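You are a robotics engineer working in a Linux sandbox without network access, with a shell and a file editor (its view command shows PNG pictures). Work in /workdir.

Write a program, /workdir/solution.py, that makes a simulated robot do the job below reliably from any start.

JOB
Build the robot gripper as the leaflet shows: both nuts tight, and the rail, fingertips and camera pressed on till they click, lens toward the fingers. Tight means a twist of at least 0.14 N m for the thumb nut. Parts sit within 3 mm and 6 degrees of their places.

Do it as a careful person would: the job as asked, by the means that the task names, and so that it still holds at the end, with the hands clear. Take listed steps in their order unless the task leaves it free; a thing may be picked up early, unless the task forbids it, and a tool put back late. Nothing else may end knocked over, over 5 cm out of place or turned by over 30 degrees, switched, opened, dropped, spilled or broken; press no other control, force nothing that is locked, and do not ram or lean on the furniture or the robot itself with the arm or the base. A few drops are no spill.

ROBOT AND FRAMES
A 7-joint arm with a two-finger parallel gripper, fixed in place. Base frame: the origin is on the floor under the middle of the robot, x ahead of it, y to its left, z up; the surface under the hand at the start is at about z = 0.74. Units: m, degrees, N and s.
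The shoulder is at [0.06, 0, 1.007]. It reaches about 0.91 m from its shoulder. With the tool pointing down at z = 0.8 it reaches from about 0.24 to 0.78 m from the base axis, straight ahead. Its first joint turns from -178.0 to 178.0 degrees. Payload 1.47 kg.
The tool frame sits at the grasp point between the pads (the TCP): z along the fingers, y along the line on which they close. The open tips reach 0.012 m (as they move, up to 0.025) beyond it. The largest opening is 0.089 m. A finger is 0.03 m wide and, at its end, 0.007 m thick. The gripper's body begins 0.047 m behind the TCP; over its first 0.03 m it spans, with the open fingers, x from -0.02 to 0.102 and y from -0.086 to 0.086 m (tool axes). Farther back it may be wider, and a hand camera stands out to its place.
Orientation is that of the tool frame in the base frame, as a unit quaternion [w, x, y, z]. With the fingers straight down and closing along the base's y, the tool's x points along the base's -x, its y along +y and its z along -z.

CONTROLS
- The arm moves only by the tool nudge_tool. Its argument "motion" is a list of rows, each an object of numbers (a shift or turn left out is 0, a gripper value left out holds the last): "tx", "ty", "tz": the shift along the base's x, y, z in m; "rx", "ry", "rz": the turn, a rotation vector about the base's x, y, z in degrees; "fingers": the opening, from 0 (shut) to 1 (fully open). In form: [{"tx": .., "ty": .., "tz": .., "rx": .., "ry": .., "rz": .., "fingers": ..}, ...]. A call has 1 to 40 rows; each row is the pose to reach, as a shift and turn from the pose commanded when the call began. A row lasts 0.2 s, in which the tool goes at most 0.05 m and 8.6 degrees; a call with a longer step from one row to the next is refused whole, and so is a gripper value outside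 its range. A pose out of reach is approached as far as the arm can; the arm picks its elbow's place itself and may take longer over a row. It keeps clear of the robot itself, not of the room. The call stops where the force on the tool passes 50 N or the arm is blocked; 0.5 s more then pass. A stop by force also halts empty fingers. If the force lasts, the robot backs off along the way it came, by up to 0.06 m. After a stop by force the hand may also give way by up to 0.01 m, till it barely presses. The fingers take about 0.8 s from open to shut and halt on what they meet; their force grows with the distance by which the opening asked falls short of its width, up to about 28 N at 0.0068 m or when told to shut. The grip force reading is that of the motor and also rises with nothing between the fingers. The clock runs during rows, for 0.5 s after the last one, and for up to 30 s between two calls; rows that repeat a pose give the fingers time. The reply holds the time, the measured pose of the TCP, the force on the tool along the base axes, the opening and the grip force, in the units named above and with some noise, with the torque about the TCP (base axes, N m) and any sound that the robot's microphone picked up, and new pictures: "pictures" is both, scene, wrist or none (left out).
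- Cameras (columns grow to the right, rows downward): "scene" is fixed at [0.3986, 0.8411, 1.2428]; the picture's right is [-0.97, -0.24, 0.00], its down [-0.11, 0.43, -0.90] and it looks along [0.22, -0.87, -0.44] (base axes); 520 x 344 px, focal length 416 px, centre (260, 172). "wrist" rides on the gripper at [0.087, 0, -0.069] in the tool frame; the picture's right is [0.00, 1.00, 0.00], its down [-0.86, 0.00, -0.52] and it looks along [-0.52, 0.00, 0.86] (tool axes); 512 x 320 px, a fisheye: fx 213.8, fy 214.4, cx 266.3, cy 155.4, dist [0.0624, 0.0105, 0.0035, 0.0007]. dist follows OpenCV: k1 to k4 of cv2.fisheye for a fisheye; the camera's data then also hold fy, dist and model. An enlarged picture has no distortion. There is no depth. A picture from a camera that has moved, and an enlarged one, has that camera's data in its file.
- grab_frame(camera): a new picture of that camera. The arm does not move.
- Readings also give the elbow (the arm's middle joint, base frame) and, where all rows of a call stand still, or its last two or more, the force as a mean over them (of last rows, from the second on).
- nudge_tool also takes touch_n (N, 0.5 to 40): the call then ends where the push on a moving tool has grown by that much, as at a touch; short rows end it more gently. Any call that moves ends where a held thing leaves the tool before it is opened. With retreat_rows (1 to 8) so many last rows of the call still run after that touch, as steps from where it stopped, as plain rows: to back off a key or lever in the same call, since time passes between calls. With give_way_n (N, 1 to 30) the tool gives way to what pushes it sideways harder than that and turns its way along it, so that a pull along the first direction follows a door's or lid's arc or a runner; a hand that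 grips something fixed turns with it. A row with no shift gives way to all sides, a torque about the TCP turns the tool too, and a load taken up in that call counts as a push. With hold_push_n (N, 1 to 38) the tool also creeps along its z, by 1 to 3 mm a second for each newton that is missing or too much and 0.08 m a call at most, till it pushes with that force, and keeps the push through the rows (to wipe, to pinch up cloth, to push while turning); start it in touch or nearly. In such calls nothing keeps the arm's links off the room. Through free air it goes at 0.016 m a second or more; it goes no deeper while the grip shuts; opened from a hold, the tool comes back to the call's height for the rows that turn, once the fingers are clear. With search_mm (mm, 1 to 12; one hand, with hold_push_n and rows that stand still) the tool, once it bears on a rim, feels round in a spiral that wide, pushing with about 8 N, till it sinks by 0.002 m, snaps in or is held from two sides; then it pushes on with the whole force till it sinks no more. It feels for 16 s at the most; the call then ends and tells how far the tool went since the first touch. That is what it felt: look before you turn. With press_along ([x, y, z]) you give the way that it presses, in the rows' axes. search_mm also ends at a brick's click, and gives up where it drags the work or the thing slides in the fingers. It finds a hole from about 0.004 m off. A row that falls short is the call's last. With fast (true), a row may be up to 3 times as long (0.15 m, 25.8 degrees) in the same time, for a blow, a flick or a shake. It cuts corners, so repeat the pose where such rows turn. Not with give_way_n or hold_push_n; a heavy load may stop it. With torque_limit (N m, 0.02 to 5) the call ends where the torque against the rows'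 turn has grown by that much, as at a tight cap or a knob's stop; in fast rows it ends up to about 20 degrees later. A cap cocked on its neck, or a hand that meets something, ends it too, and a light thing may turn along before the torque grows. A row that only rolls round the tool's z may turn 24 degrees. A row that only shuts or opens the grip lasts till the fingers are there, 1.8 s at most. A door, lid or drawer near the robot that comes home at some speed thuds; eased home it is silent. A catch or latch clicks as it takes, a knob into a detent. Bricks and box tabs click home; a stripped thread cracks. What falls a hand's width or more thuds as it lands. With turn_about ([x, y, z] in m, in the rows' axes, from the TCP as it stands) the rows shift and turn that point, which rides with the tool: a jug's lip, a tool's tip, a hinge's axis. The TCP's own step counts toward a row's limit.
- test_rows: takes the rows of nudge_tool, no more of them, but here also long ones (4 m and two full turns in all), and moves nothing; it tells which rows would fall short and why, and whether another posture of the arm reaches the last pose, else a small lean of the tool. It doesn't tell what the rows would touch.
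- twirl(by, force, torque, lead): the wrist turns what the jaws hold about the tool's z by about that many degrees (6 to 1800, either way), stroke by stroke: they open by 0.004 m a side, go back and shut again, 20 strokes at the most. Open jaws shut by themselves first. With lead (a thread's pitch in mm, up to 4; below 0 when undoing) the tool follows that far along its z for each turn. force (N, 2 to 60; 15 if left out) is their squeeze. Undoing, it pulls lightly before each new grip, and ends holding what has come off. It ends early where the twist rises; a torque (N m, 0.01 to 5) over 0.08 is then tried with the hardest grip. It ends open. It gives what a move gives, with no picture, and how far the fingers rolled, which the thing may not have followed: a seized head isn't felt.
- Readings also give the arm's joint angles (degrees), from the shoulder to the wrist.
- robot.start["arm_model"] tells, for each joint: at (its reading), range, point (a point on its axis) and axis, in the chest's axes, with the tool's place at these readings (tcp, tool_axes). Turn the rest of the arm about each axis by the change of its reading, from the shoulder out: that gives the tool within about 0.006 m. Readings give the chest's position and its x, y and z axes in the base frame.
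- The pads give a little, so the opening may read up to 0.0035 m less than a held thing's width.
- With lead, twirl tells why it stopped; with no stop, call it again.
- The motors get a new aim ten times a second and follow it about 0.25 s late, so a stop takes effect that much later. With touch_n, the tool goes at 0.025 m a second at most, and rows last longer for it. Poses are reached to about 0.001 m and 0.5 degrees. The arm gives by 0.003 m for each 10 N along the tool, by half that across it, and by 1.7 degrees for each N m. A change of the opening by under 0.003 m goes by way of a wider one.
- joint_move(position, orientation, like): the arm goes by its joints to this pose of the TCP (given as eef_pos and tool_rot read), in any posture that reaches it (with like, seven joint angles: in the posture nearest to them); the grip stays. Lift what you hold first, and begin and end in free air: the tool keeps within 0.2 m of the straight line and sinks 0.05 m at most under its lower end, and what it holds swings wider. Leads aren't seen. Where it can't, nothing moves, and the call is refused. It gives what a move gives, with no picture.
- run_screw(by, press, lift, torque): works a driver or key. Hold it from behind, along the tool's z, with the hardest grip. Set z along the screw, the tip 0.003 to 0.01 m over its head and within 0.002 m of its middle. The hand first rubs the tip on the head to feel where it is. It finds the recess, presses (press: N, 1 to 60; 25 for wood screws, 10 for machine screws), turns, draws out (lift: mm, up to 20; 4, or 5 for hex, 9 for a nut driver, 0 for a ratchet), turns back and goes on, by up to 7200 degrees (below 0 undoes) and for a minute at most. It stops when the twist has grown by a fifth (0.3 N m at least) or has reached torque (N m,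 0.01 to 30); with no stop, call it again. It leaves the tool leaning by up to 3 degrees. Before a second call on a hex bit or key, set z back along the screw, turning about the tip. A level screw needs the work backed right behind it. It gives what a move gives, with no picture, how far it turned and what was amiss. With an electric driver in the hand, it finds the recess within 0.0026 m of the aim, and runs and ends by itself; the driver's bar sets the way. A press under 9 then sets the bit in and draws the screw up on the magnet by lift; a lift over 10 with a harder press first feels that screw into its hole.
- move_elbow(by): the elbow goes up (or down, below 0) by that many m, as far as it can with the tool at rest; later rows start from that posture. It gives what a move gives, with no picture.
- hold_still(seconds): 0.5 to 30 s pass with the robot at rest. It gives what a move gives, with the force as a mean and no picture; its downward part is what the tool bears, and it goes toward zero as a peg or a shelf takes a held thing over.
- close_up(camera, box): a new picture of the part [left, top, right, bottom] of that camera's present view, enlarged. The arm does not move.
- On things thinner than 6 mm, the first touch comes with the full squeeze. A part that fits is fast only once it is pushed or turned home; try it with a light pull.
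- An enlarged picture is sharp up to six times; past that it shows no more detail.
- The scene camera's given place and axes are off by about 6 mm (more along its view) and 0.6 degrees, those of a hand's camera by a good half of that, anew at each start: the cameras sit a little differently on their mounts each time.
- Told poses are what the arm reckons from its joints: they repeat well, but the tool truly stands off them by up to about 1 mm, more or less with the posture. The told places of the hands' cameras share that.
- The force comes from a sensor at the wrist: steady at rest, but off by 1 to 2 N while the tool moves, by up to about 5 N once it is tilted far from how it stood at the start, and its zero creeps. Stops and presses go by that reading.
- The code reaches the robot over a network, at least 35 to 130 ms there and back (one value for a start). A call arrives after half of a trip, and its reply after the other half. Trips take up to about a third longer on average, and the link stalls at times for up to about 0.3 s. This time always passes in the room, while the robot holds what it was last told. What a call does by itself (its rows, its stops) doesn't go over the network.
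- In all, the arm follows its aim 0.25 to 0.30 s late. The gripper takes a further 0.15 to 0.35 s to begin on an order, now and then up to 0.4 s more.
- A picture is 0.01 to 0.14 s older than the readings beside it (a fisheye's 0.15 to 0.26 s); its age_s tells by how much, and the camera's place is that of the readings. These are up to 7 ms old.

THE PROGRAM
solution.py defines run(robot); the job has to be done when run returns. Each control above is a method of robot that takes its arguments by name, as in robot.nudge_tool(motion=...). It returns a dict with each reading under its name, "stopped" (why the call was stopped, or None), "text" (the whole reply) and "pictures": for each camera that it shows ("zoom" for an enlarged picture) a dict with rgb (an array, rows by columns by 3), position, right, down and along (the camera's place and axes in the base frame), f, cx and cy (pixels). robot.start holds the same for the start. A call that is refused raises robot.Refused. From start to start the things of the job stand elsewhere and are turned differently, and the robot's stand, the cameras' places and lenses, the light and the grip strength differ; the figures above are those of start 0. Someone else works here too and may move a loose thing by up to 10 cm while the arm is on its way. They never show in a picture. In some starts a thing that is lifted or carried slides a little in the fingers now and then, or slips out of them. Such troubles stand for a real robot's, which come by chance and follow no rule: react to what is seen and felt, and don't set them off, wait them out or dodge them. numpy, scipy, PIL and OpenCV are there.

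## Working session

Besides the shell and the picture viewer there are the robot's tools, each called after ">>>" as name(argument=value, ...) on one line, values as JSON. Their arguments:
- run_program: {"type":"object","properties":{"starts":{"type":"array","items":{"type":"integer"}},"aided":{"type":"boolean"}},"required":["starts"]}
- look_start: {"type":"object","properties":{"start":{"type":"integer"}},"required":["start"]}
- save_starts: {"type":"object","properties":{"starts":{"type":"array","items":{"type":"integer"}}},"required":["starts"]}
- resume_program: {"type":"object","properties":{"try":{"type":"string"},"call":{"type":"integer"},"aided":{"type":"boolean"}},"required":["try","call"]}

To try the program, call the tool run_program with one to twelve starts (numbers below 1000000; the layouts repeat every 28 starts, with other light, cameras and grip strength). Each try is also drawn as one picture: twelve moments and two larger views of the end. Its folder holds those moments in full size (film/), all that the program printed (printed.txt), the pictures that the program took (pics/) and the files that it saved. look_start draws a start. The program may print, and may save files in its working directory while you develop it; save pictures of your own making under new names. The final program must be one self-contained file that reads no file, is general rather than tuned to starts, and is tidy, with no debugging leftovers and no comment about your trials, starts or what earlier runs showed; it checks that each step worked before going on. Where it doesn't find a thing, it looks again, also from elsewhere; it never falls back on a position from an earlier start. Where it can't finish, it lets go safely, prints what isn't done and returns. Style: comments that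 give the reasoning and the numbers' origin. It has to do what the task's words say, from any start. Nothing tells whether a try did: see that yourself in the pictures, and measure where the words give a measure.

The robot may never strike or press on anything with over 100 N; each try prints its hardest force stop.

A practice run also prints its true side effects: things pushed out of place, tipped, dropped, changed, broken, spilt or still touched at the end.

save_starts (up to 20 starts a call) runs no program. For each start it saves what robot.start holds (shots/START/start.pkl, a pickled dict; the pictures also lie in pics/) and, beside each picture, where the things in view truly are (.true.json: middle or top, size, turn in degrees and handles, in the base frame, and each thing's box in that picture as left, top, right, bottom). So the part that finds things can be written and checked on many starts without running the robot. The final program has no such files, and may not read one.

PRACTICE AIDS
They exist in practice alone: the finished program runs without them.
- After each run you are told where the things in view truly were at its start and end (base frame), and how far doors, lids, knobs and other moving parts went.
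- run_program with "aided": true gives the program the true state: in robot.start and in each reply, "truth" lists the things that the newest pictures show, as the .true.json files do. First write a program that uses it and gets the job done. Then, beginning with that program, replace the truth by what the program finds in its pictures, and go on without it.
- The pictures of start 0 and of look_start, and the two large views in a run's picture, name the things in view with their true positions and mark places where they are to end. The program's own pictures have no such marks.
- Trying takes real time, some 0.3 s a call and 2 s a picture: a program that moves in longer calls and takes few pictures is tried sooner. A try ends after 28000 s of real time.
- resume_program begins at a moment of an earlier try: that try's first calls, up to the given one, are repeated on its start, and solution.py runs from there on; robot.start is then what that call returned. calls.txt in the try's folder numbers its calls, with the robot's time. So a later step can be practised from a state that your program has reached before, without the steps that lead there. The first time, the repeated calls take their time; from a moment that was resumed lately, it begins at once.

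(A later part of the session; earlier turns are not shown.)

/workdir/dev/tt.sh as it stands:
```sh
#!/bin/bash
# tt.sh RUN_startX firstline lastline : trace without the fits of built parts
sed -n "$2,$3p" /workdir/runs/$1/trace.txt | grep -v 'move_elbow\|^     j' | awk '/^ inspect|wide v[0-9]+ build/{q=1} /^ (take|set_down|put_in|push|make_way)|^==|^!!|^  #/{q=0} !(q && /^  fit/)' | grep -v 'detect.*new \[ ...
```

```bash
cd /workdir && dev/tt.sh 020_start18 354 450 | grep -v 'f1.00 ->' | head -60; n=$(grep -n '== crank  try 0' runs/020_start21/trace.txt | cut -d: -f1); echo; dev/tt.sh 020_start21 $n $((n+75)) | grep -v 'f1.00 ->' | head -30; n=$(grep -n '== rail  try 0' runs/020_start24/trace.txt | cut -d: -f1); echo; dev/tt.sh 020_start24 $n $((n+85)) | grep -v 'f1.00 ->' | head -50
```

```text
== second finger try 0 (call 241) cpu 65
 take finger cost15.5 w8 lean0 tcp[-13 17.97 86.5]
 #242 t505 9r d[129.4 -25.6 -105.6] f0.19 -> went[129.4 -26.5 -105.5] z822.6 F[-0.4 -0.5 -0.4] gap16.8
 wide v75 finger: share 0.90 n130 d[0.5 0.2 -0] r[0 0 -0.1]
 #244 t509 14r d[0.2 0.6 -54.9] touch_n=4 -> went[0.6 0.8 -54.7] z767.9 F[-0.1 -0.2 -0.2] gap16.8
 #245 t510 1r d[0 0 0] f0.00 -> went[0 0 0.1] z768.0 F[-0.2 -0.4 -0.1] gap8.1
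 set_down 
 #246 t515 21r d[-62.3 93.7 14.1] -> went[-62.6 94.1 14.5] z782.5 F[-0.2 -0.3 0.8] gap8.1
 fit v76 finger: share 0.26 n9 d[0.8 -0.4 -0] r[0.1 -1.4 -0.3]
 wide v76 finger: share 0.60 n36 d[1.5 -0.5 -0.3] r[0.1 10.2 -0.2]
 #248 t523 36r d[0.4 -1.6 -11.5] touch_n=3 -> went[0.2 -1.6 -8.2] z774.3 F[-0.2 -0.3 0.4] gap8.1 STOP row 36: touch
!! At the second finger: the finger met something where it was to be set down. (call 248)
 put_aside 
 set_down 
 #249 t526 12r d[-51.4 115.2 7.4] -> went[-51.6 115.1 6.8] z781.1 F[0.2 -0.2 -0.8] gap8.1
 fit v77 finger: share 0.69 n42 d[0.3 0 0] r[0.1 2.3 0.2]
 wide v77 finger: share 0.89 n54 d[-1.2 0 5.2] r[-0.3 -1.1 -0.1]
 #251 t528 4r d[1.7 -0.1 -5.9] touch_n=3 -> went[1.6 -0.3 -5.8] z775.3 F[0 -0.1 -0.6] gap8.1
 #252 t529 19r d[0.1 0.1 -10.9] touch_n=2 -> went[0.3 0 -0.3] z775.0 F[0.3 -0.2 0] gap8.1 STOP row 4: touch
 #253 t530 1r d[0 0 0] f0.19 -> went[0 0 0] z775.0 F[0.2 -0.3 -0.3] gap17.1
 #254 t532 3r d[5.9 -0.1 34.5] -> went[5.8 0 35] z810.0 F[0.2 -0.4 -0.4] gap17.1
 inspect all
 wide v78 build: share 0.85 n1220 d[-0.4 0.6 0] r[0 0 0.4]
== second finger try 1 (call 256) cpu 67
 take finger cost15.6 w14 lean0 tcp[0 17.06 -3.5]
 #257 t538 9r d[21.3 218.9 -145.6] f0.26 -> went[21.8 220 -145.5] z821.7 F[0.2 -0.8 -0.3] gap22.7
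 wide v79 finger: share 0.80 n128 d[-4 -1.2 0] r[0 0 -0]
 #259 t541 14r d[-4.1 -1.4 -54.9] touch_n=4 -> went[-3.6 -1.9 -54.6] z767.1 F[0.3 -0.5 -0.1] gap22.7
 #260 t543 1r d[0 0 0] f0.00 -> went[0 0 0.2] z767.3 F[0.3 -0.4 0] gap14.0
 set_down 
 #261 t546 10r d[23.1 32.6 14.2] -> went[22.9 32.2 13.9] z781.2 F[0 -0.6 -0.5] gap14.0
 fit v80 finger: share 0.86 n143 d[1.1 -0.1 0.1] r[0.1 0.3 0.2]
 wide v80 finger: share 0.92 n152 d[0.6 -0.2 0.8] r[0.6 0.8 0.2]
 #263 t548 7r d[-0.8 0.8 -10.9] touch_n=3 -> went[-1.2 0.8 -10.6] z770.6 F[0.1 -0.7 -0.3] gap14.0
 #264 t550 19r d[0.1 0 -11.1] touch_n=2 -> went[0 -0.1 -3.1] z767.5 F[0 -0.6 0.2] gap14.0 STOP row 7: touch
 #265 t551 1r d[0 0 0] f0.26 -> went[0.1 0 0] z767.5 F[0.2 -0.6 0] gap22.7
 #266 t552 3r d[0.2 -0.1 35] -> went[0.3 0 35.3] z802.8 F[0.2 -0.6 -0.1] gap22.7
== second finger try 2 (call 266) cpu 68
 take finger cost8.7 w8 lean40 tcp[-13 22.06 93.01]
 #267 t556 8r d[79.5 -106.2 11.5] f0.19 -> went[79.8 -106.1 11] z813.8 F[-0.7 0.2 -0.7] gap16.8
 wide v81 finger: share 0.98 n145 d[0.3 0.2 -0] r[0 0 -0]
 #269 t559 14r d[-23.6 26 -42.1] touch_n=4 -> went[-23.7 26.2 -42] z771.8 F[-0.6 -0.4 -0.4] gap16.8
 #270 t560 1r d[0 0 0] f0.00 -> went[-0.4 -0.1 -0.1] z771.7 F[-0.6 0 0.1] gap8.1
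 put_in second finger 
 #271 t563 23r d[-132.9 -127.4 160.3] -> went[-43.2 -56 103.2] z874.9 F[-1.4 -0.6 0.5] gap0.0 STOP row 10: the held thing left the tool
!! At the second finger: the finger left the fingers. (call 271)
 detect(1 scans): new ['finger r0.48 z750 up[0 1 -0]']; missing []
 examine finger reach 0.04 v83-86: share 0.8 at [519.82 120.97 749.9] up [0 1 0] flat
 inspect all
 wide v87 build: share 0.88 n1275 d[0.3 0.1 -0.9] r[0 0 -0.1]
== second finger try 3 (call 284) cpu 90
 take finger cost15.6 w14 lean0 tcp[0 17.06 -3.5]
 #285 t612 9r d[23.7 217.1 -145.4] f0.26 -> went[23.6 217.4 -145.5] z821.3 F[-0.2 -0.7 0] gap23.2
 wide v88 finger: share 0.99 n162 d[0.5 0 0] r[0 0 -0.7]
 #287 t615 14r d[0.3 0.6 -54.8] touch_n=4 -> went[-0.1 0.5 -54.5] z766.8 F[0 -0.2 -0.3] gap23.2
 #288 t617 1r d[0 0 0] f0.00 -> went[0 0 0.1] z766.9 F[0.2 -0.4 -0.3] gap14.0
 set_down 
 #289 t620 14r d[14.4 51.4 14] -> went[15.2 50.8 13.8] z780.7 F[0 -0.4 -0.8] gap14.0
 fit v89 finger: share 0.86 n142 d[0.3 -0.2 0.1] r[0.1 0.2 0.2]
 wide v89 finger: share 0.86 n143 d[0.2 -0.1 0.3] r[0.3 0.4 0.2]

== crank try 0 (call 177) cpu 144
 take crank cost0.3 w18 lean0 tcp[0 0 26.7]
 #179 t593 11r d[66.7 348.9 -33.6] f0.30 -> went[66.7 350 -34.3] z821.0 F[0.4 -0.3 0.4] gap26.4
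 wide v55 crank: share 0.96 n181 d[0.7 -0.8 0] r[0 0 0.4]
 #181 t596 14r d[-0.2 0.8 -54.8] touch_n=4 -> went[-0.5 0 -54.8] z766.2 F[0.5 -0.4 0.5] gap26.4
 #182 t598 1r d[0 0 0] f0.00 -> went[0 0 -0.1] z766.1 F[0.3 -0.4 0.3] gap0.0
 #183 t599 1r d[0 0 0] f0.30 -> went[0 0.1 0.1] z766.2 F[0.3 -0.2 0.4] gap26.8
 #184 t600 3r d[-0.2 0 34.8] -> went[0.3 0.6 35.3] z801.5 F[0.4 -0.3 0.3] gap26.8
!! At the crank: the fingers did not close on the crank. (call 184)
 inspect all
 wide v56 build: share 0.88 n700 d[0.4 -0.3 1] r[0 0 -0.1]
== crank try 1 (call 186) cpu 144
 take crank cost-0.7 w18 lean0 tcp[0 0 26.7]
 #188 t607 11r d[97.1 349 -66.1] f0.30 -> went[97.7 349.3 -66.1] z821.7 F[0.2 -0.2 0.3] gap26.4
 wide v57 crank: share 0.07 n12 d[0.2 0.2 0] r[0 0 0.2]
!! At the crank: the crank is not where it was. (call 189)
 detect(1 scans): new ['crank r0.62 z750 up[0 0 1]']; missing []
 examine crank reach 0.04 v59-62: share 0.9 at [647.65 184.8 749.95] up [0 0 1] flat
 inspect all
 wide v63 build: share 0.92 n731 d[0 0.2 0.5] r[0 0 0.1]
== crank try 2 (call 202) cpu 152
 take crank cost-1.7 w18 lean0 tcp[0 0 26.7]
 #203 t641 10r d[102.9 281.3 -65.8] f0.30 -> went[103.1 281.6 -66.5] z821.2 F[0.7 -0.3 0.1] gap27.1
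 wide v64 crank: share 0.94 n178 d[0.8 0.1 0] r[0 0 -0.1]
 #205 t644 14r d[-0.8 0.1 -54.9] touch_n=4 -> went[-0.6 -0.1 -54.5] z766.7 F[0.5 -0.1 0.2] gap27.1
 #206 t646 1r d[0 0 0] f0.00 -> went[0.2 0 0.1] z766.8 F[0.4 -0.3 0.3] gap17.5
 put_in crank 
 #207 t648 12r d[-72 -281.5 85.1] -> went[-72.4 -281.7 84.5] z851.3 F[0.6 -0.2 0] gap17.5
 wide v65 build: share 0.92 n326 d[0.2 0.6 0.6] r[0 0 -0.2]
 wide v65 crank: share 0.89 n120 d[1.8 0.1 -1.8] r[0.1 1.6 0.3]

== rail try 0 (call 72) cpu 46
 make_way rail rail
 push rail lean46 pull[-59.57 -45.57 0]
 #74 t174 10r d[121 196.5 -44.9] f0.00 -> went[121.3 196.6 -44.1] z810.0 F[0 -0.3 -0.1] gap0.0
 wide v28 rail: share 0.84 n325 d[-1 -0.4 0] r[0 0 0.1]
 #76 t178 14r d[37.1 14.1 -38.4] touch_n=4 -> went[37.3 13.1 -38.9] z771.1 F[0.1 -1.2 0.1] gap0.0
 #77 t184 30r d[-59.7 -45.3 -0] touch_n=5 -> went[-59.7 -44.7 0.4] z771.5 F[0.7 -0.1 0.9] gap0.0
 #78 t186 6r d[-23.8 -9.4 78.2] -> went[-24.2 -9.2 77.6] z849.1 F[-0.1 -0.7 -0.4] gap0.0
 detect(1 scans): new ['rail r0.79 z748 up[0 0 1]']; missing []
 examine rail reach 0.04 v30-32: share 0.95 at [688.89 481.48 747.75] up [0 0 1] flat
== rail try 1 (call 87) cpu 56
 take rail cost15.7 w47 lean40 tcp[89.42 0 32.88]
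 #89 t215 12r d[60 -119 -40.5] f0.63 -> went[58.9 -118.1 -40.8] z814.7 F[0.2 -0.8 -0.2] gap56.0
 wide v33 rail: share 0.86 n326 d[-0.5 -0.2 0] r[0 0 0.1]
 #91 t219 14r d[-6 34 -42.1] touch_n=4 -> went[-6 35 -42.6] z772.1 F[0.5 -1 0.4] gap56.0
 #92 t221 1r d[0 0 0] f0.00 -> went[0 0 0.1] z772.2 F[-0.7 -1.5 0.8] gap46.7
 set_down 
 #94 t225 14r d[-380.2 37.6 14] -> went[-380.3 37.5 14.8] z787.0 F[0.3 -0.8 -0.9] gap46.7
 fit v34 rail: share 0.32 n114 d[0.5 0 0.1] r[0.1 -0.8 0]
 wide v34 rail: share 0.56 n196 d[-1.4 0.1 1.3] r[-0.3 -2.7 -0.2]
!! At the rail: the rail does not sit in the fingers as it should. (call 95)
 put_aside 
 set_down 
 #97 t229 3r d[-5.3 0.2 -0.2] -> went[-5.3 0.2 -0.2] z786.2 F[0.3 -0.9 -0.6] gap46.7
 fit v35 rail: share 0.34 n121 d[0.7 0 0.1] r[0 -1.2 0]
 wide v35 rail: share 0.48 n170 d[-1.8 0.1 2.4] r[-0.1 0 -0.1]
!! While setting a part down: the rail does not sit in the fingers as it should. (call 98)
 set_down 
 #99 t230 2r d[0 0 0] -> went[0.7 0.2 0] z786.2 F[0.5 -0.8 -1] gap46.7
 #100 t232 7r d[-0.2 0 -11] touch_n=3 -> went[-0.8 -0.4 -11] z775.2 F[0.3 -1.5 -0.4] gap46.7
 #101 t235 19r d[0 0.1 -11] touch_n=2 -> went[0.8 0.2 -3] z772.2 F[0.1 -1.5 0] gap46.7 STOP row 9: touch
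 #102 t236 1r d[0 0 0] f0.63 -> went[-0.3 0.3 0] z772.2 F[0.2 -1.1 0.2] gap55.7
 #103 t237 3r d[-0.1 -22.1 26.9] -> went[-1 -22.4 26.4] z798.6 F[-0.1 -0.9 0.2] gap55.7
 detect(1 scans): new ['rail r0.58 z748 up[0 0 1]']; missing []
 examine rail reach 0.04 v37-40: share 0.92 at [320.23 520.23 747.75] up [0 0 1] flat
 inspect all
 wide v41 build: share 0.83 n643 d[0.5 -0.1 -0.2] r[0 0 0.2]
== rail try 2 (call 116) cpu 65
 take rail cost-1.7 w47 lean0 tcp[0 0 24.73]
 #117 t271 12r d[-225.7 213.8 -67.8] f0.63 -> went[-226.2 214 -67.8] z819.8 F[-0.2 0.1 0.8] gap55.7
 wide v42 rail: share 0.88 n326 d[-0.2 -0.5 0] r[0 0 -0.1]
 #119 t275 14r d[-0.4 0.1 -55] touch_n=4 -> went[0 -0.2 -55.7] z764.1 F[0.1 0.3 0.2] gap55.7
 #120 t277 1r d[0 0 0] f0.00 -> went[0 -0.1 0.3] z764.4 F[-0.8 -0.8 2.5] gap46.7
 #121 t279 10r d[211.1 -155.2 90.2] -> went[212 -155.3 90.1] z854.5 F[-0.2 0 -2] gap46.7
!! DROP rail 80 (call 121)
 #122 t280 1r d[0 0 0] f0.75 -> went[-0.9 0.8 0.1] z854.6 F[-0.2 -0.1 0.3] gap66.4
 #123 t282 3r d[-0.1 0.5 29.9] -> went[0.3 0.2 30.8] z885.4 F[-0.2 0.1 0.2] gap66.4
!! At the rail: dropped on purpose. (call 123)
 detect(1 scans): new ['slider r0.68 z754 up[0 0 1]']; missing ['rail']
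 examine slider reach 0.04 v44-47: share 0.91 at [675.22 291.92 753.88] up [0 0 1] flat
```

```bash
cd /workdir && sed -n '60,203p' src/a_geom.py; cat dev/sub.py
```

```text
def angle_between(A, B):
    cosine = (np.trace(A[:3, :3].T @ B[:3, :3]) - 1) / 2
    return math.degrees(math.acos(min(1.0, max(-1.0, cosine))))


def heading(vector):
    return math.degrees(math.atan2(vector[1], vector[0]))


def unit(v):
    return v / (np.linalg.norm(v, axis=-1, keepdims=True) + 1e-12)


# ---------------------------------------------------------------------------
# Solids: unions of convex prisms, with prisms cut out of them. Sizes in mm.
# ---------------------------------------------------------------------------

def rect(width, depth, radius=0.0, at=(0, 0), steps=4):
    """Outline of a rectangle with round corners, counter-clockwise."""
    points = []
    for k, (sx, sy) in enumerate(((1, 1), (-1, 1), (-1, -1), (1, -1))):
        for a in np.radians(90 * k + np.linspace(0, 90, steps + 1 if radius else 1)):
            p = (at[0] + sx * (width / 2 - radius) + radius * math.cos(a),
                 at[1] + sy * (depth / 2 - radius) + radius * math.sin(a))
            if not points or min(math.dist(p, points[-1]), math.dist(p, points[0])) > 1e-6:
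                points.append(p)
    return points


def disc(diameter, at=(0, 0), steps=4):
    return rect(diameter, diameter, diameter / 2, at, steps)


class Prism:
    """A convex outline drawn out along an axis; without a colour it is a hollow."""
    AXES = {'z': (0, 1, 2), 'y': (0, 2, 1), 'x': (1, 2, 0)}

    def __init__(self, outline, low, high, colour=None, axis='z'):
        self.outline = np.array(outline, float) * MM
        self.low, self.high, self.colour = low * MM, high * MM, colour
        self.frame = np.eye(3)[list(self.AXES[axis])]
        self.sides = np.roll(self.outline, -1, 0) - self.outline
        self.normals = unit(self.sides[:, ::-1] * (1, -1))
        self.offsets = (self.normals * self.outline).sum(1)

    def contains(self, points):
        local = points @ self.frame.T
        inside = (local[:, 2] > self.low) & (local[:, 2] < self.high)
        inside[inside] = (local[inside, :2] @ self.normals.T < self.offsets).all(1)
        return inside

    def corners(self):
        return np.vstack([np.c_[self.outline, np.full(len(self.outline), h)]
                          for h in (self.low, self.high)]) @ self.frame

    def edges(self):
        """Each edge as its two ends, the normals of its two faces, and whether it is rounded."""
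        for i, (p, side, n) in enumerate(zip(self.outline, self.sides, self.normals)):
            before = self.normals[i - 1]
            yield np.array([(*p, self.low), (*p, self.high), (*before, 0), (*n, 0)]) @ self.frame, before @ n > 0.9
            for h, way in ((self.low, -1), (self.high, 1)):
                yield np.array([(*p, h), (*(p + side), h), (0, 0, way), (*n, 0)]) @ self.frame, False


class Solid:
    """A shape with what vision and planning need: edge points, surface points and a voxel grid."""

    def __init__(self, prisms, spacing=1.5, voxel=0.5):
        self.prisms, self.voxel = prisms, voxel * MM
        self.corners = np.vstack([p.corners() for p in prisms if p.colour])
        self.low, self.high = self.corners.min(0), self.corners.max(0)
        self.centre = (self.low + self.high) / 2
        self.radius = np.linalg.norm(self.high - self.low) / 2
        self.sample_edges(spacing * MM)
        self.grid = None

    def material(self, points):
        """For each point the number of the prism that fills it, or -1."""
        which = np.full(len(points), -1)
        for k, prism in enumerate(self.prisms):
            which[prism.contains(points)] = k if prism.colour else -1
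        return which

    def sample_edges(self, spacing):
        rows = []
        for prism in self.prisms:
            for (a, b, n1, n2), rounded in prism.edges():
                count = max(1, round(np.linalg.norm(b - a) / spacing))
                rows += [(*(a + (b - a) * (k + 0.5) / count), *unit(b - a), *n1, *n2, rounded)
                         for k in range(count)]
        rows = np.array(rows)
        # Two faces part the space round an edge into four wedges. It is a true
        # edge of the solid where one or three of them are filled.
        point, n1, n2 = rows[:, :3], rows[:, 6:9], rows[:, 9:12]
        outward, across = unit(n1 + n2), unit(n1 - n2)
        probes = (-outward, -across, across, outward)
        filled = np.stack([self.material(point + 0.05 * MM * way) >= 0 for way in probes], 1)
        keep = filled.sum(1) % 2 == 1
        self.points, self.tangents = point[keep], rows[keep, 3:6]
        self.n1, self.n2, self.rounded, self.filled = n1[keep], n2[keep], rows[keep, 12] > 0, filled[keep]

    def facing(self, eye):
        """Which edge points face the eye (given in the solid's frame), and which of them are outline."""
        sight = eye - self.points
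        wedge = 2 * ((sight * self.n1).sum(1) > 0) + ((sight * self.n2).sum(1) > 0)
        rows = np.arange(len(wedge))
        front = ~self.filled[rows, wedge]
        outline = front & ~self.filled[rows, 3 - wedge]
        return np.where(self.rounded, outline, front), outline

    def voxels(self):
        if self.grid is None:
            axes = [np.arange(a + self.voxel / 2, b, self.voxel) for a, b in zip(self.low, self.high)]
            grid = np.zeros([len(a) for a in axes], bool)
            for prism in self.prisms:
                order = prism.frame.argmax(1)
                u, v, w = (axes[k] for k in order)
                # Half a voxel is shaved off, so that a line of sight along a face stays free.
                shave = self.voxel * (0.5 if prism.colour else -0.5)
                plane = np.stack(np.meshgrid(u, v, indexing='ij'), -1)
                inside = (plane @ prism.normals.T < prism.offsets - shave).all(-1)
                block = inside[..., None] & (w > prism.low + shave) & (w < prism.high - shave)
                grid[block.transpose(np.argsort(order))] = bool(prism.colour)
            self.grid = np.pad(grid, 1)
        return self.grid

    def occupies(self, points):
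        grid = self.voxels()
        index = np.clip(((points - self.low) / self.voxel + 1).astype(int), 0, np.array(grid.shape) - 1)
        return grid[index[..., 0], index[..., 1], index[..., 2]]

    def hides(self, points, eye):
        """Which of the points (in the solid's frame) it hides from the eye."""
        way = unit(eye - points) + 1e-9
        a, b = (self.low - points) / way, (self.high - points) / way
        near = np.maximum(np.minimum(a, b).max(1), self.voxel)
        far = np.minimum(np.maximum(a, b).min(1), np.linalg.norm(eye - points, axis=1))
        hidden = far > near
        if hidden.any():
            along = near[hidden, None] + (far - near)[hidden, None] * np.linspace(0, 1, 28) ** 1.5
            hidden[hidden] = self.occupies(points[hidden, None] + along[..., None] * way[hidden, None]).any(1)
        return hidden
def sub(p,*pairs):
    p='/workdir/'+p; s=open(p).read()
    for a,b in pairs:
        assert s.count(a)==1,(p,a,s.count(a)); s=s.replace(a,b)
    open(p,'w').write(s)
```

```bash
cd /workdir && cat src/b_parts.py
```

```text
# ---------------------------------------------------------------------------
# The kit. Sizes are in mm, measured in enlarged pictures. Each part's frame has
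# its origin in the middle of its underside and stands as in the leaflet, with
# x along the rail and y toward the camera post.
# ---------------------------------------------------------------------------

def at(x=0.0, y=0.0, z=0.0, yaw=0.0):
    return pose(turn('z', yaw), np.array([x, y, z]) * MM)


class Grip:
    """Two opposite faces to hold: the axis across them, and the box (mm) that they bound, slanted about x."""

    def __init__(self, axis, x, y, z, cost=0.0, slant=0.0):
        box = np.array([(-v, v) if np.isscalar(v) else v for v in (x, y, z)]) * MM
        # In the grip's frame, as in the tool's, the fingers close along y.
        rot = {'x': turn('z', 90), 'y': np.eye(3), 'z': turn('x', 90)}[axis]
        self.frame, self.cost = pose(turn('x', slant) @ rot, box.mean(1)), cost
        self.size = np.abs(rot.T @ np.ptp(box, axis=1))


class Kind(Solid):
    """A kind of part. Its twins are the turns that leave it the same; lies is how it is laid out."""

    def __init__(self, name, prisms, grips=(), twins=(), lies=np.eye(3), **options):
        super().__init__(prisms, **options)
        self.name, self.colour, self.grips = name, prisms[0].colour, grips
        self.twins, self.usual = [np.eye(4), *twins], self.resting(lies)

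    def resting(self, rot):
        """The pose in which the part, so turned, stands on the plane z = 0 over the origin."""
        return pose(rot, (*-(rot @ self.centre)[:2], -(self.corners @ rot[2]).min()))

    def flipped(self, T):
        """The pose turned end for end in each of three ways, with the bulk in the same place and on the same floor."""
        poses = [T @ pose(turn(axis, 180), self.weight_at - turn(axis, 180) @ self.weight_at) for axis in 'xyz']
        floor = apply(T, self.corners)[:, 2].min()
        return [shifted(U, (floor - apply(U, self.corners)[:, 2].min()) * UP) for U in poses]

    def weight_at(self):
        return self.low + (np.argwhere(self.voxels()).mean(0) - 0.5) * self.voxel

    def inner(self):
        """Some points within the part, reckoned from its centre."""
        return self.low + (np.random.default_rng(0).choice(np.argwhere(self.voxels()), 24) - 0.5) * self.voxel - self.centre

    def steadiness(self, rot):
        """By how many degrees the part, standing so turned, may tilt before it falls over."""
        arms = (self.corners - self.weight_at) @ rot.T
        feet = arms[arms[:, 2] < arms[:, 2].min() + 0.15 * MM]
        margin = -ConvexHull(feet[:, :2], qhull_options='QJ').equations[:, 2].max()
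        return math.degrees(math.atan2(margin, -arms[:, 2].min()))

    def rest_of(self, ups):
        """The number of the rest that is nearest to having these directions of the part upward."""
        return (ups @ np.array([(rest @ twin)[2, :3] for rest in self.rests for twin in self.twins]).T).argmax(-1) // len(self.twins)

    def rests(self):
        """The ways in which the part can stand or lie on a table, the usual one first."""
        found = [self.usual]
        for down in ConvexHull(self.corners).equations[:, :3]:
            rot = Rotation.align_vectors([-UP], [down])[0].as_matrix()
            known = any((rest @ twin)[2, :3] @ down < -0.998 for rest in found for twin in self.twins)
            if not known and self.steadiness(rot) > 3:
                found.append(self.resting(rot))
        return found


HALF_TURN = [at(yaw=180)]
SIDES = (1, -1)


def peg(width, depth, middle, low, high, colour, chamfer=1.2):
    """An upright peg, and the four hollows that chamfer its end."""
    prisms = [Prism(rect(width, depth, 0, middle), low, high, colour)]
    for (axis, size, centre), s in itertools.product(zip('yx', (width, depth), middle), SIDES):
        side = centre + s * size / 2
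        prisms.append(Prism([(side, high - chamfer), (side, high), (side - s * chamfer, high)][::s], -25, 25, axis=axis))
    return prisms


FOOT = Kind('foot', [
    Prism(rect(169.8, 110, 9.8), 2, 15.9, 'slate'),
    Prism(rect(140, 80), 0, 2, 'slate'),
    *(Prism(disc(6, (62 * s, 0)), 15.9, 31, 'pin') for s in SIDES)], twins=HALF_TURN, spacing=2.5)
HOUSING = Kind('housing', [
    Prism(rect(149.65, 25.8, 12.9, steps=6), 0, 5.75, 'blue'),
    Prism(rect(49.75, 46.7, 2.8), 0, 35.75, 'blue'),
    Prism(rect(25.9, 43.9, 1, (0, 31.95)), 0, 23.7, 'blue'),
    Prism(rect(28.8, 34.7), 6, 35.75),
    Prism(rect(16.6, 12.4, 0, (0, 44)), 6, 23.7),
    *(Prism(disc(6.9, (62 * s, 0)), 0, 5.75) for s in SIDES)],
    [Grip('x', 24.9, 20, (8, 35.7)), Grip('y', 22, 23.4, (25, 35.7), 0.3), Grip('x', 13, (25, 53), (0, 23.7), 1),
     Grip('y', (28, 62), 12.9, (0, 5.7), 2), Grip('y', (-62, -28), 12.9, (0, 5.7), 2)], spacing=2)
NUT = Kind('nut', [
    Prism(disc(21.3, steps=6), 3.6, 13.5, 'brass'),
    Prism(disc(16.3, steps=6), 0, 3.6, 'brass'),
    Prism(disc(6.7), 0, 13.5)],
    [Grip('y', 2, 10.9, (3.6, 13.5)), Grip('z', 6, 6, (0, 13.7), 0.5)],
    [at(yaw=a) for a in range(15, 360, 15)])
SERVO = Kind('servo', [
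    Prism(rect(28, 34), 0, 39.6, 'black'),
    *peg(6.1, 10, (0, 0), 39.6, 53.2, 'brass')],
    [Grip('x', 14, 17, (0, 39.6)), Grip('y', 14, 17, (0, 39.6))], HALF_TURN)
RAIL = Kind('rail', [
    Prism(rect(183.75, 47.2, 2.9), 0, 9.55, 'steel'),
    *(Prism(rect(61.8, 47.2, 3.1, (60.98 * s, 0)), 9.55, 15.5, 'steel') for s in SIDES),
    Prism(rect(171.1, 31), 9.55, 15.5),
    Prism(rect(28.75, 34.7), 0, 9.55)],
    [Grip('y', 28, 23.6, (0, 9.5)), Grip('y', (33, 88), 23.6, (0, 15.5), 2), Grip('y', (-88, -33), 23.6, (0, 15.5), 2),
     Grip('z', 28, 23.6, (0, 9.5), 2)], HALF_TURN, spacing=2.5)
CRANK = Kind('crank', [
    Prism(rect(17.8, 53.9, 8.9, steps=5), 0, 9.5, 'red'),
    Prism(rect(6.5, 10.45), 0, 9.5),
    *(Prism(disc(5, (0, 18 * s)), 9.5, 19.9, 'pin') for s in SIDES)],
    [Grip('x', 8.9, 18, (0, 9.5)), Grip('y', 2, 27, (0, 9.5), 1), Grip('z', 8, 14, (0, 9.5), 1)], HALF_TURN)
SLIDER = Kind('slider', [
    Prism(rect(48, 30.1, 2), 0, 9.75, 'white'),
    Prism(rect(28, 30.1, 2, (10, 0)), 9.75, 27.75, 'white'),
    Prism(rect(14.6, 20.5, 0, (10, 0)), 10, 27.75),
    Prism(disc(5, (-16, 8)), 9.75, 20.1, 'pin')],
    [Grip('y', (-2, 22), 15, (0, 27.7)), Grip('x', (-4, 24), 13, (11, 27.7), 0.5), Grip('x', 24, 13, (0, 9.7), 0.5),
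     Grip('z', (-2, 22), 14, (0, 27.8), 0.5)])
LINK = Kind('link', [
    Prism(rect(59, 12.9, 6.45, steps=5), 0, 7.6, 'yellow'),
    *(Prism(disc(6.15, (23 * s, 0)), 0, 7.6) for s in SIDES)],
    [Grip('y', 23, 6.45, (0, 7.6)), Grip('x', 29.5, 2, (0, 7.6), 1), Grip('z', 23, 6.45, (0, 7.6), 1)],
    HALF_TURN + [pose(turn(axis, 180), (0, 0, 7.6 * MM)) for axis in 'xy'])
FINGER = Kind('finger', [
    Prism([(-10.7, 18), (10.6, 18), (10.9, 38.6), (-4.4, 65.1), (-21.7, 65.1), (-21.45, 56.9)], -9.9, 9.9, 'orange', 'y'),
    Prism(rect(14, 19.8), 0, 18, 'orange'),
    *peg(8.1, 14, (-12.9, 0), 65.1, 84, 'orange')],
    [Grip('x', (-17, -9), 7, (66, 83)), Grip('x', 7, 9.9, (0, 17), 0.3), Grip('y', (-13, 3), 9.9, (30, 62))],
    lies=turn('x', 90))
FINGER_PEG = Solid(FINGER.prisms[1:2], spacing=1)
FINGERTIP = Kind('fingertip', [
    Prism(rect(17.8, 23.9, 2.1), 0, 31.5, 'black'),
    Prism(rect(8.7, 14.6), 0, 18)],
    [Grip('x', 8.9, 10, (0, 31.5)), Grip('y', 7, 12, (0, 31.5)), Grip('z', 8, 11, (0, 31.5), 0.5)], HALF_TURN)
POST = Kind('post', [
    Prism(rect(16, 12), 0, 49.5, 'green'),
    Prism([(-6, 49.5), (6, 49.5), (20, 81.5), (8, 81.5)], -8, 8, 'green', 'x'),
    *peg(10, 8.1, (0, 14), 81.5, 93.8, 'green')],
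    [Grip('x', 8, (6, 15), (66, 81)), Grip('x', 8, 6, (22, 49), 0.3), Grip('x', 5, (10, 18), (82.5, 93), 0.6),
     Grip('y', 5, (10, 18), (82.5, 93), 0.8), Grip('y', 8, 6, (10, 46), 0.8),
     Grip('y', 8, (1.5, 12.5), (51, 80), 0.8, slant=-23.6)])
CAMERA = Kind('camera', [
    Prism(rect(41.6, 24, 4), 0, 30.1, 'grey'),
    Prism(disc(17.7, (0, 17.6)), -17.8, -12, 'black', 'y'),
    Prism(rect(10.6, 8.7), 0, 12)],
    [Grip('x', 20.8, 8, (0, 30)), Grip('y', 7, (-17.8, 12), (11, 24), 1.5), Grip('z', 18, 10, (0, 30.1), 0.5)])

# What stands on the table besides: the post's rack, and the leaflet, which leans back from its lower edge.
RACK = Kind('rack', [
    Prism(rect(200, 60, 5), 0, 16, 'wood'),
    *(Prism(rect(15, 21, 0, (x, 0)), 4, 16) for x in (-50, 20))], spacing=2.5)
LEAFLET = Kind('leaflet', [Prism([(0, 0), (3, 0), (135, 264), (132, 264)], -210, 210, 'paper', 'x')],
               spacing=6, voxel=2)
POST_IN_RACK = at(75, 0, 4)
```

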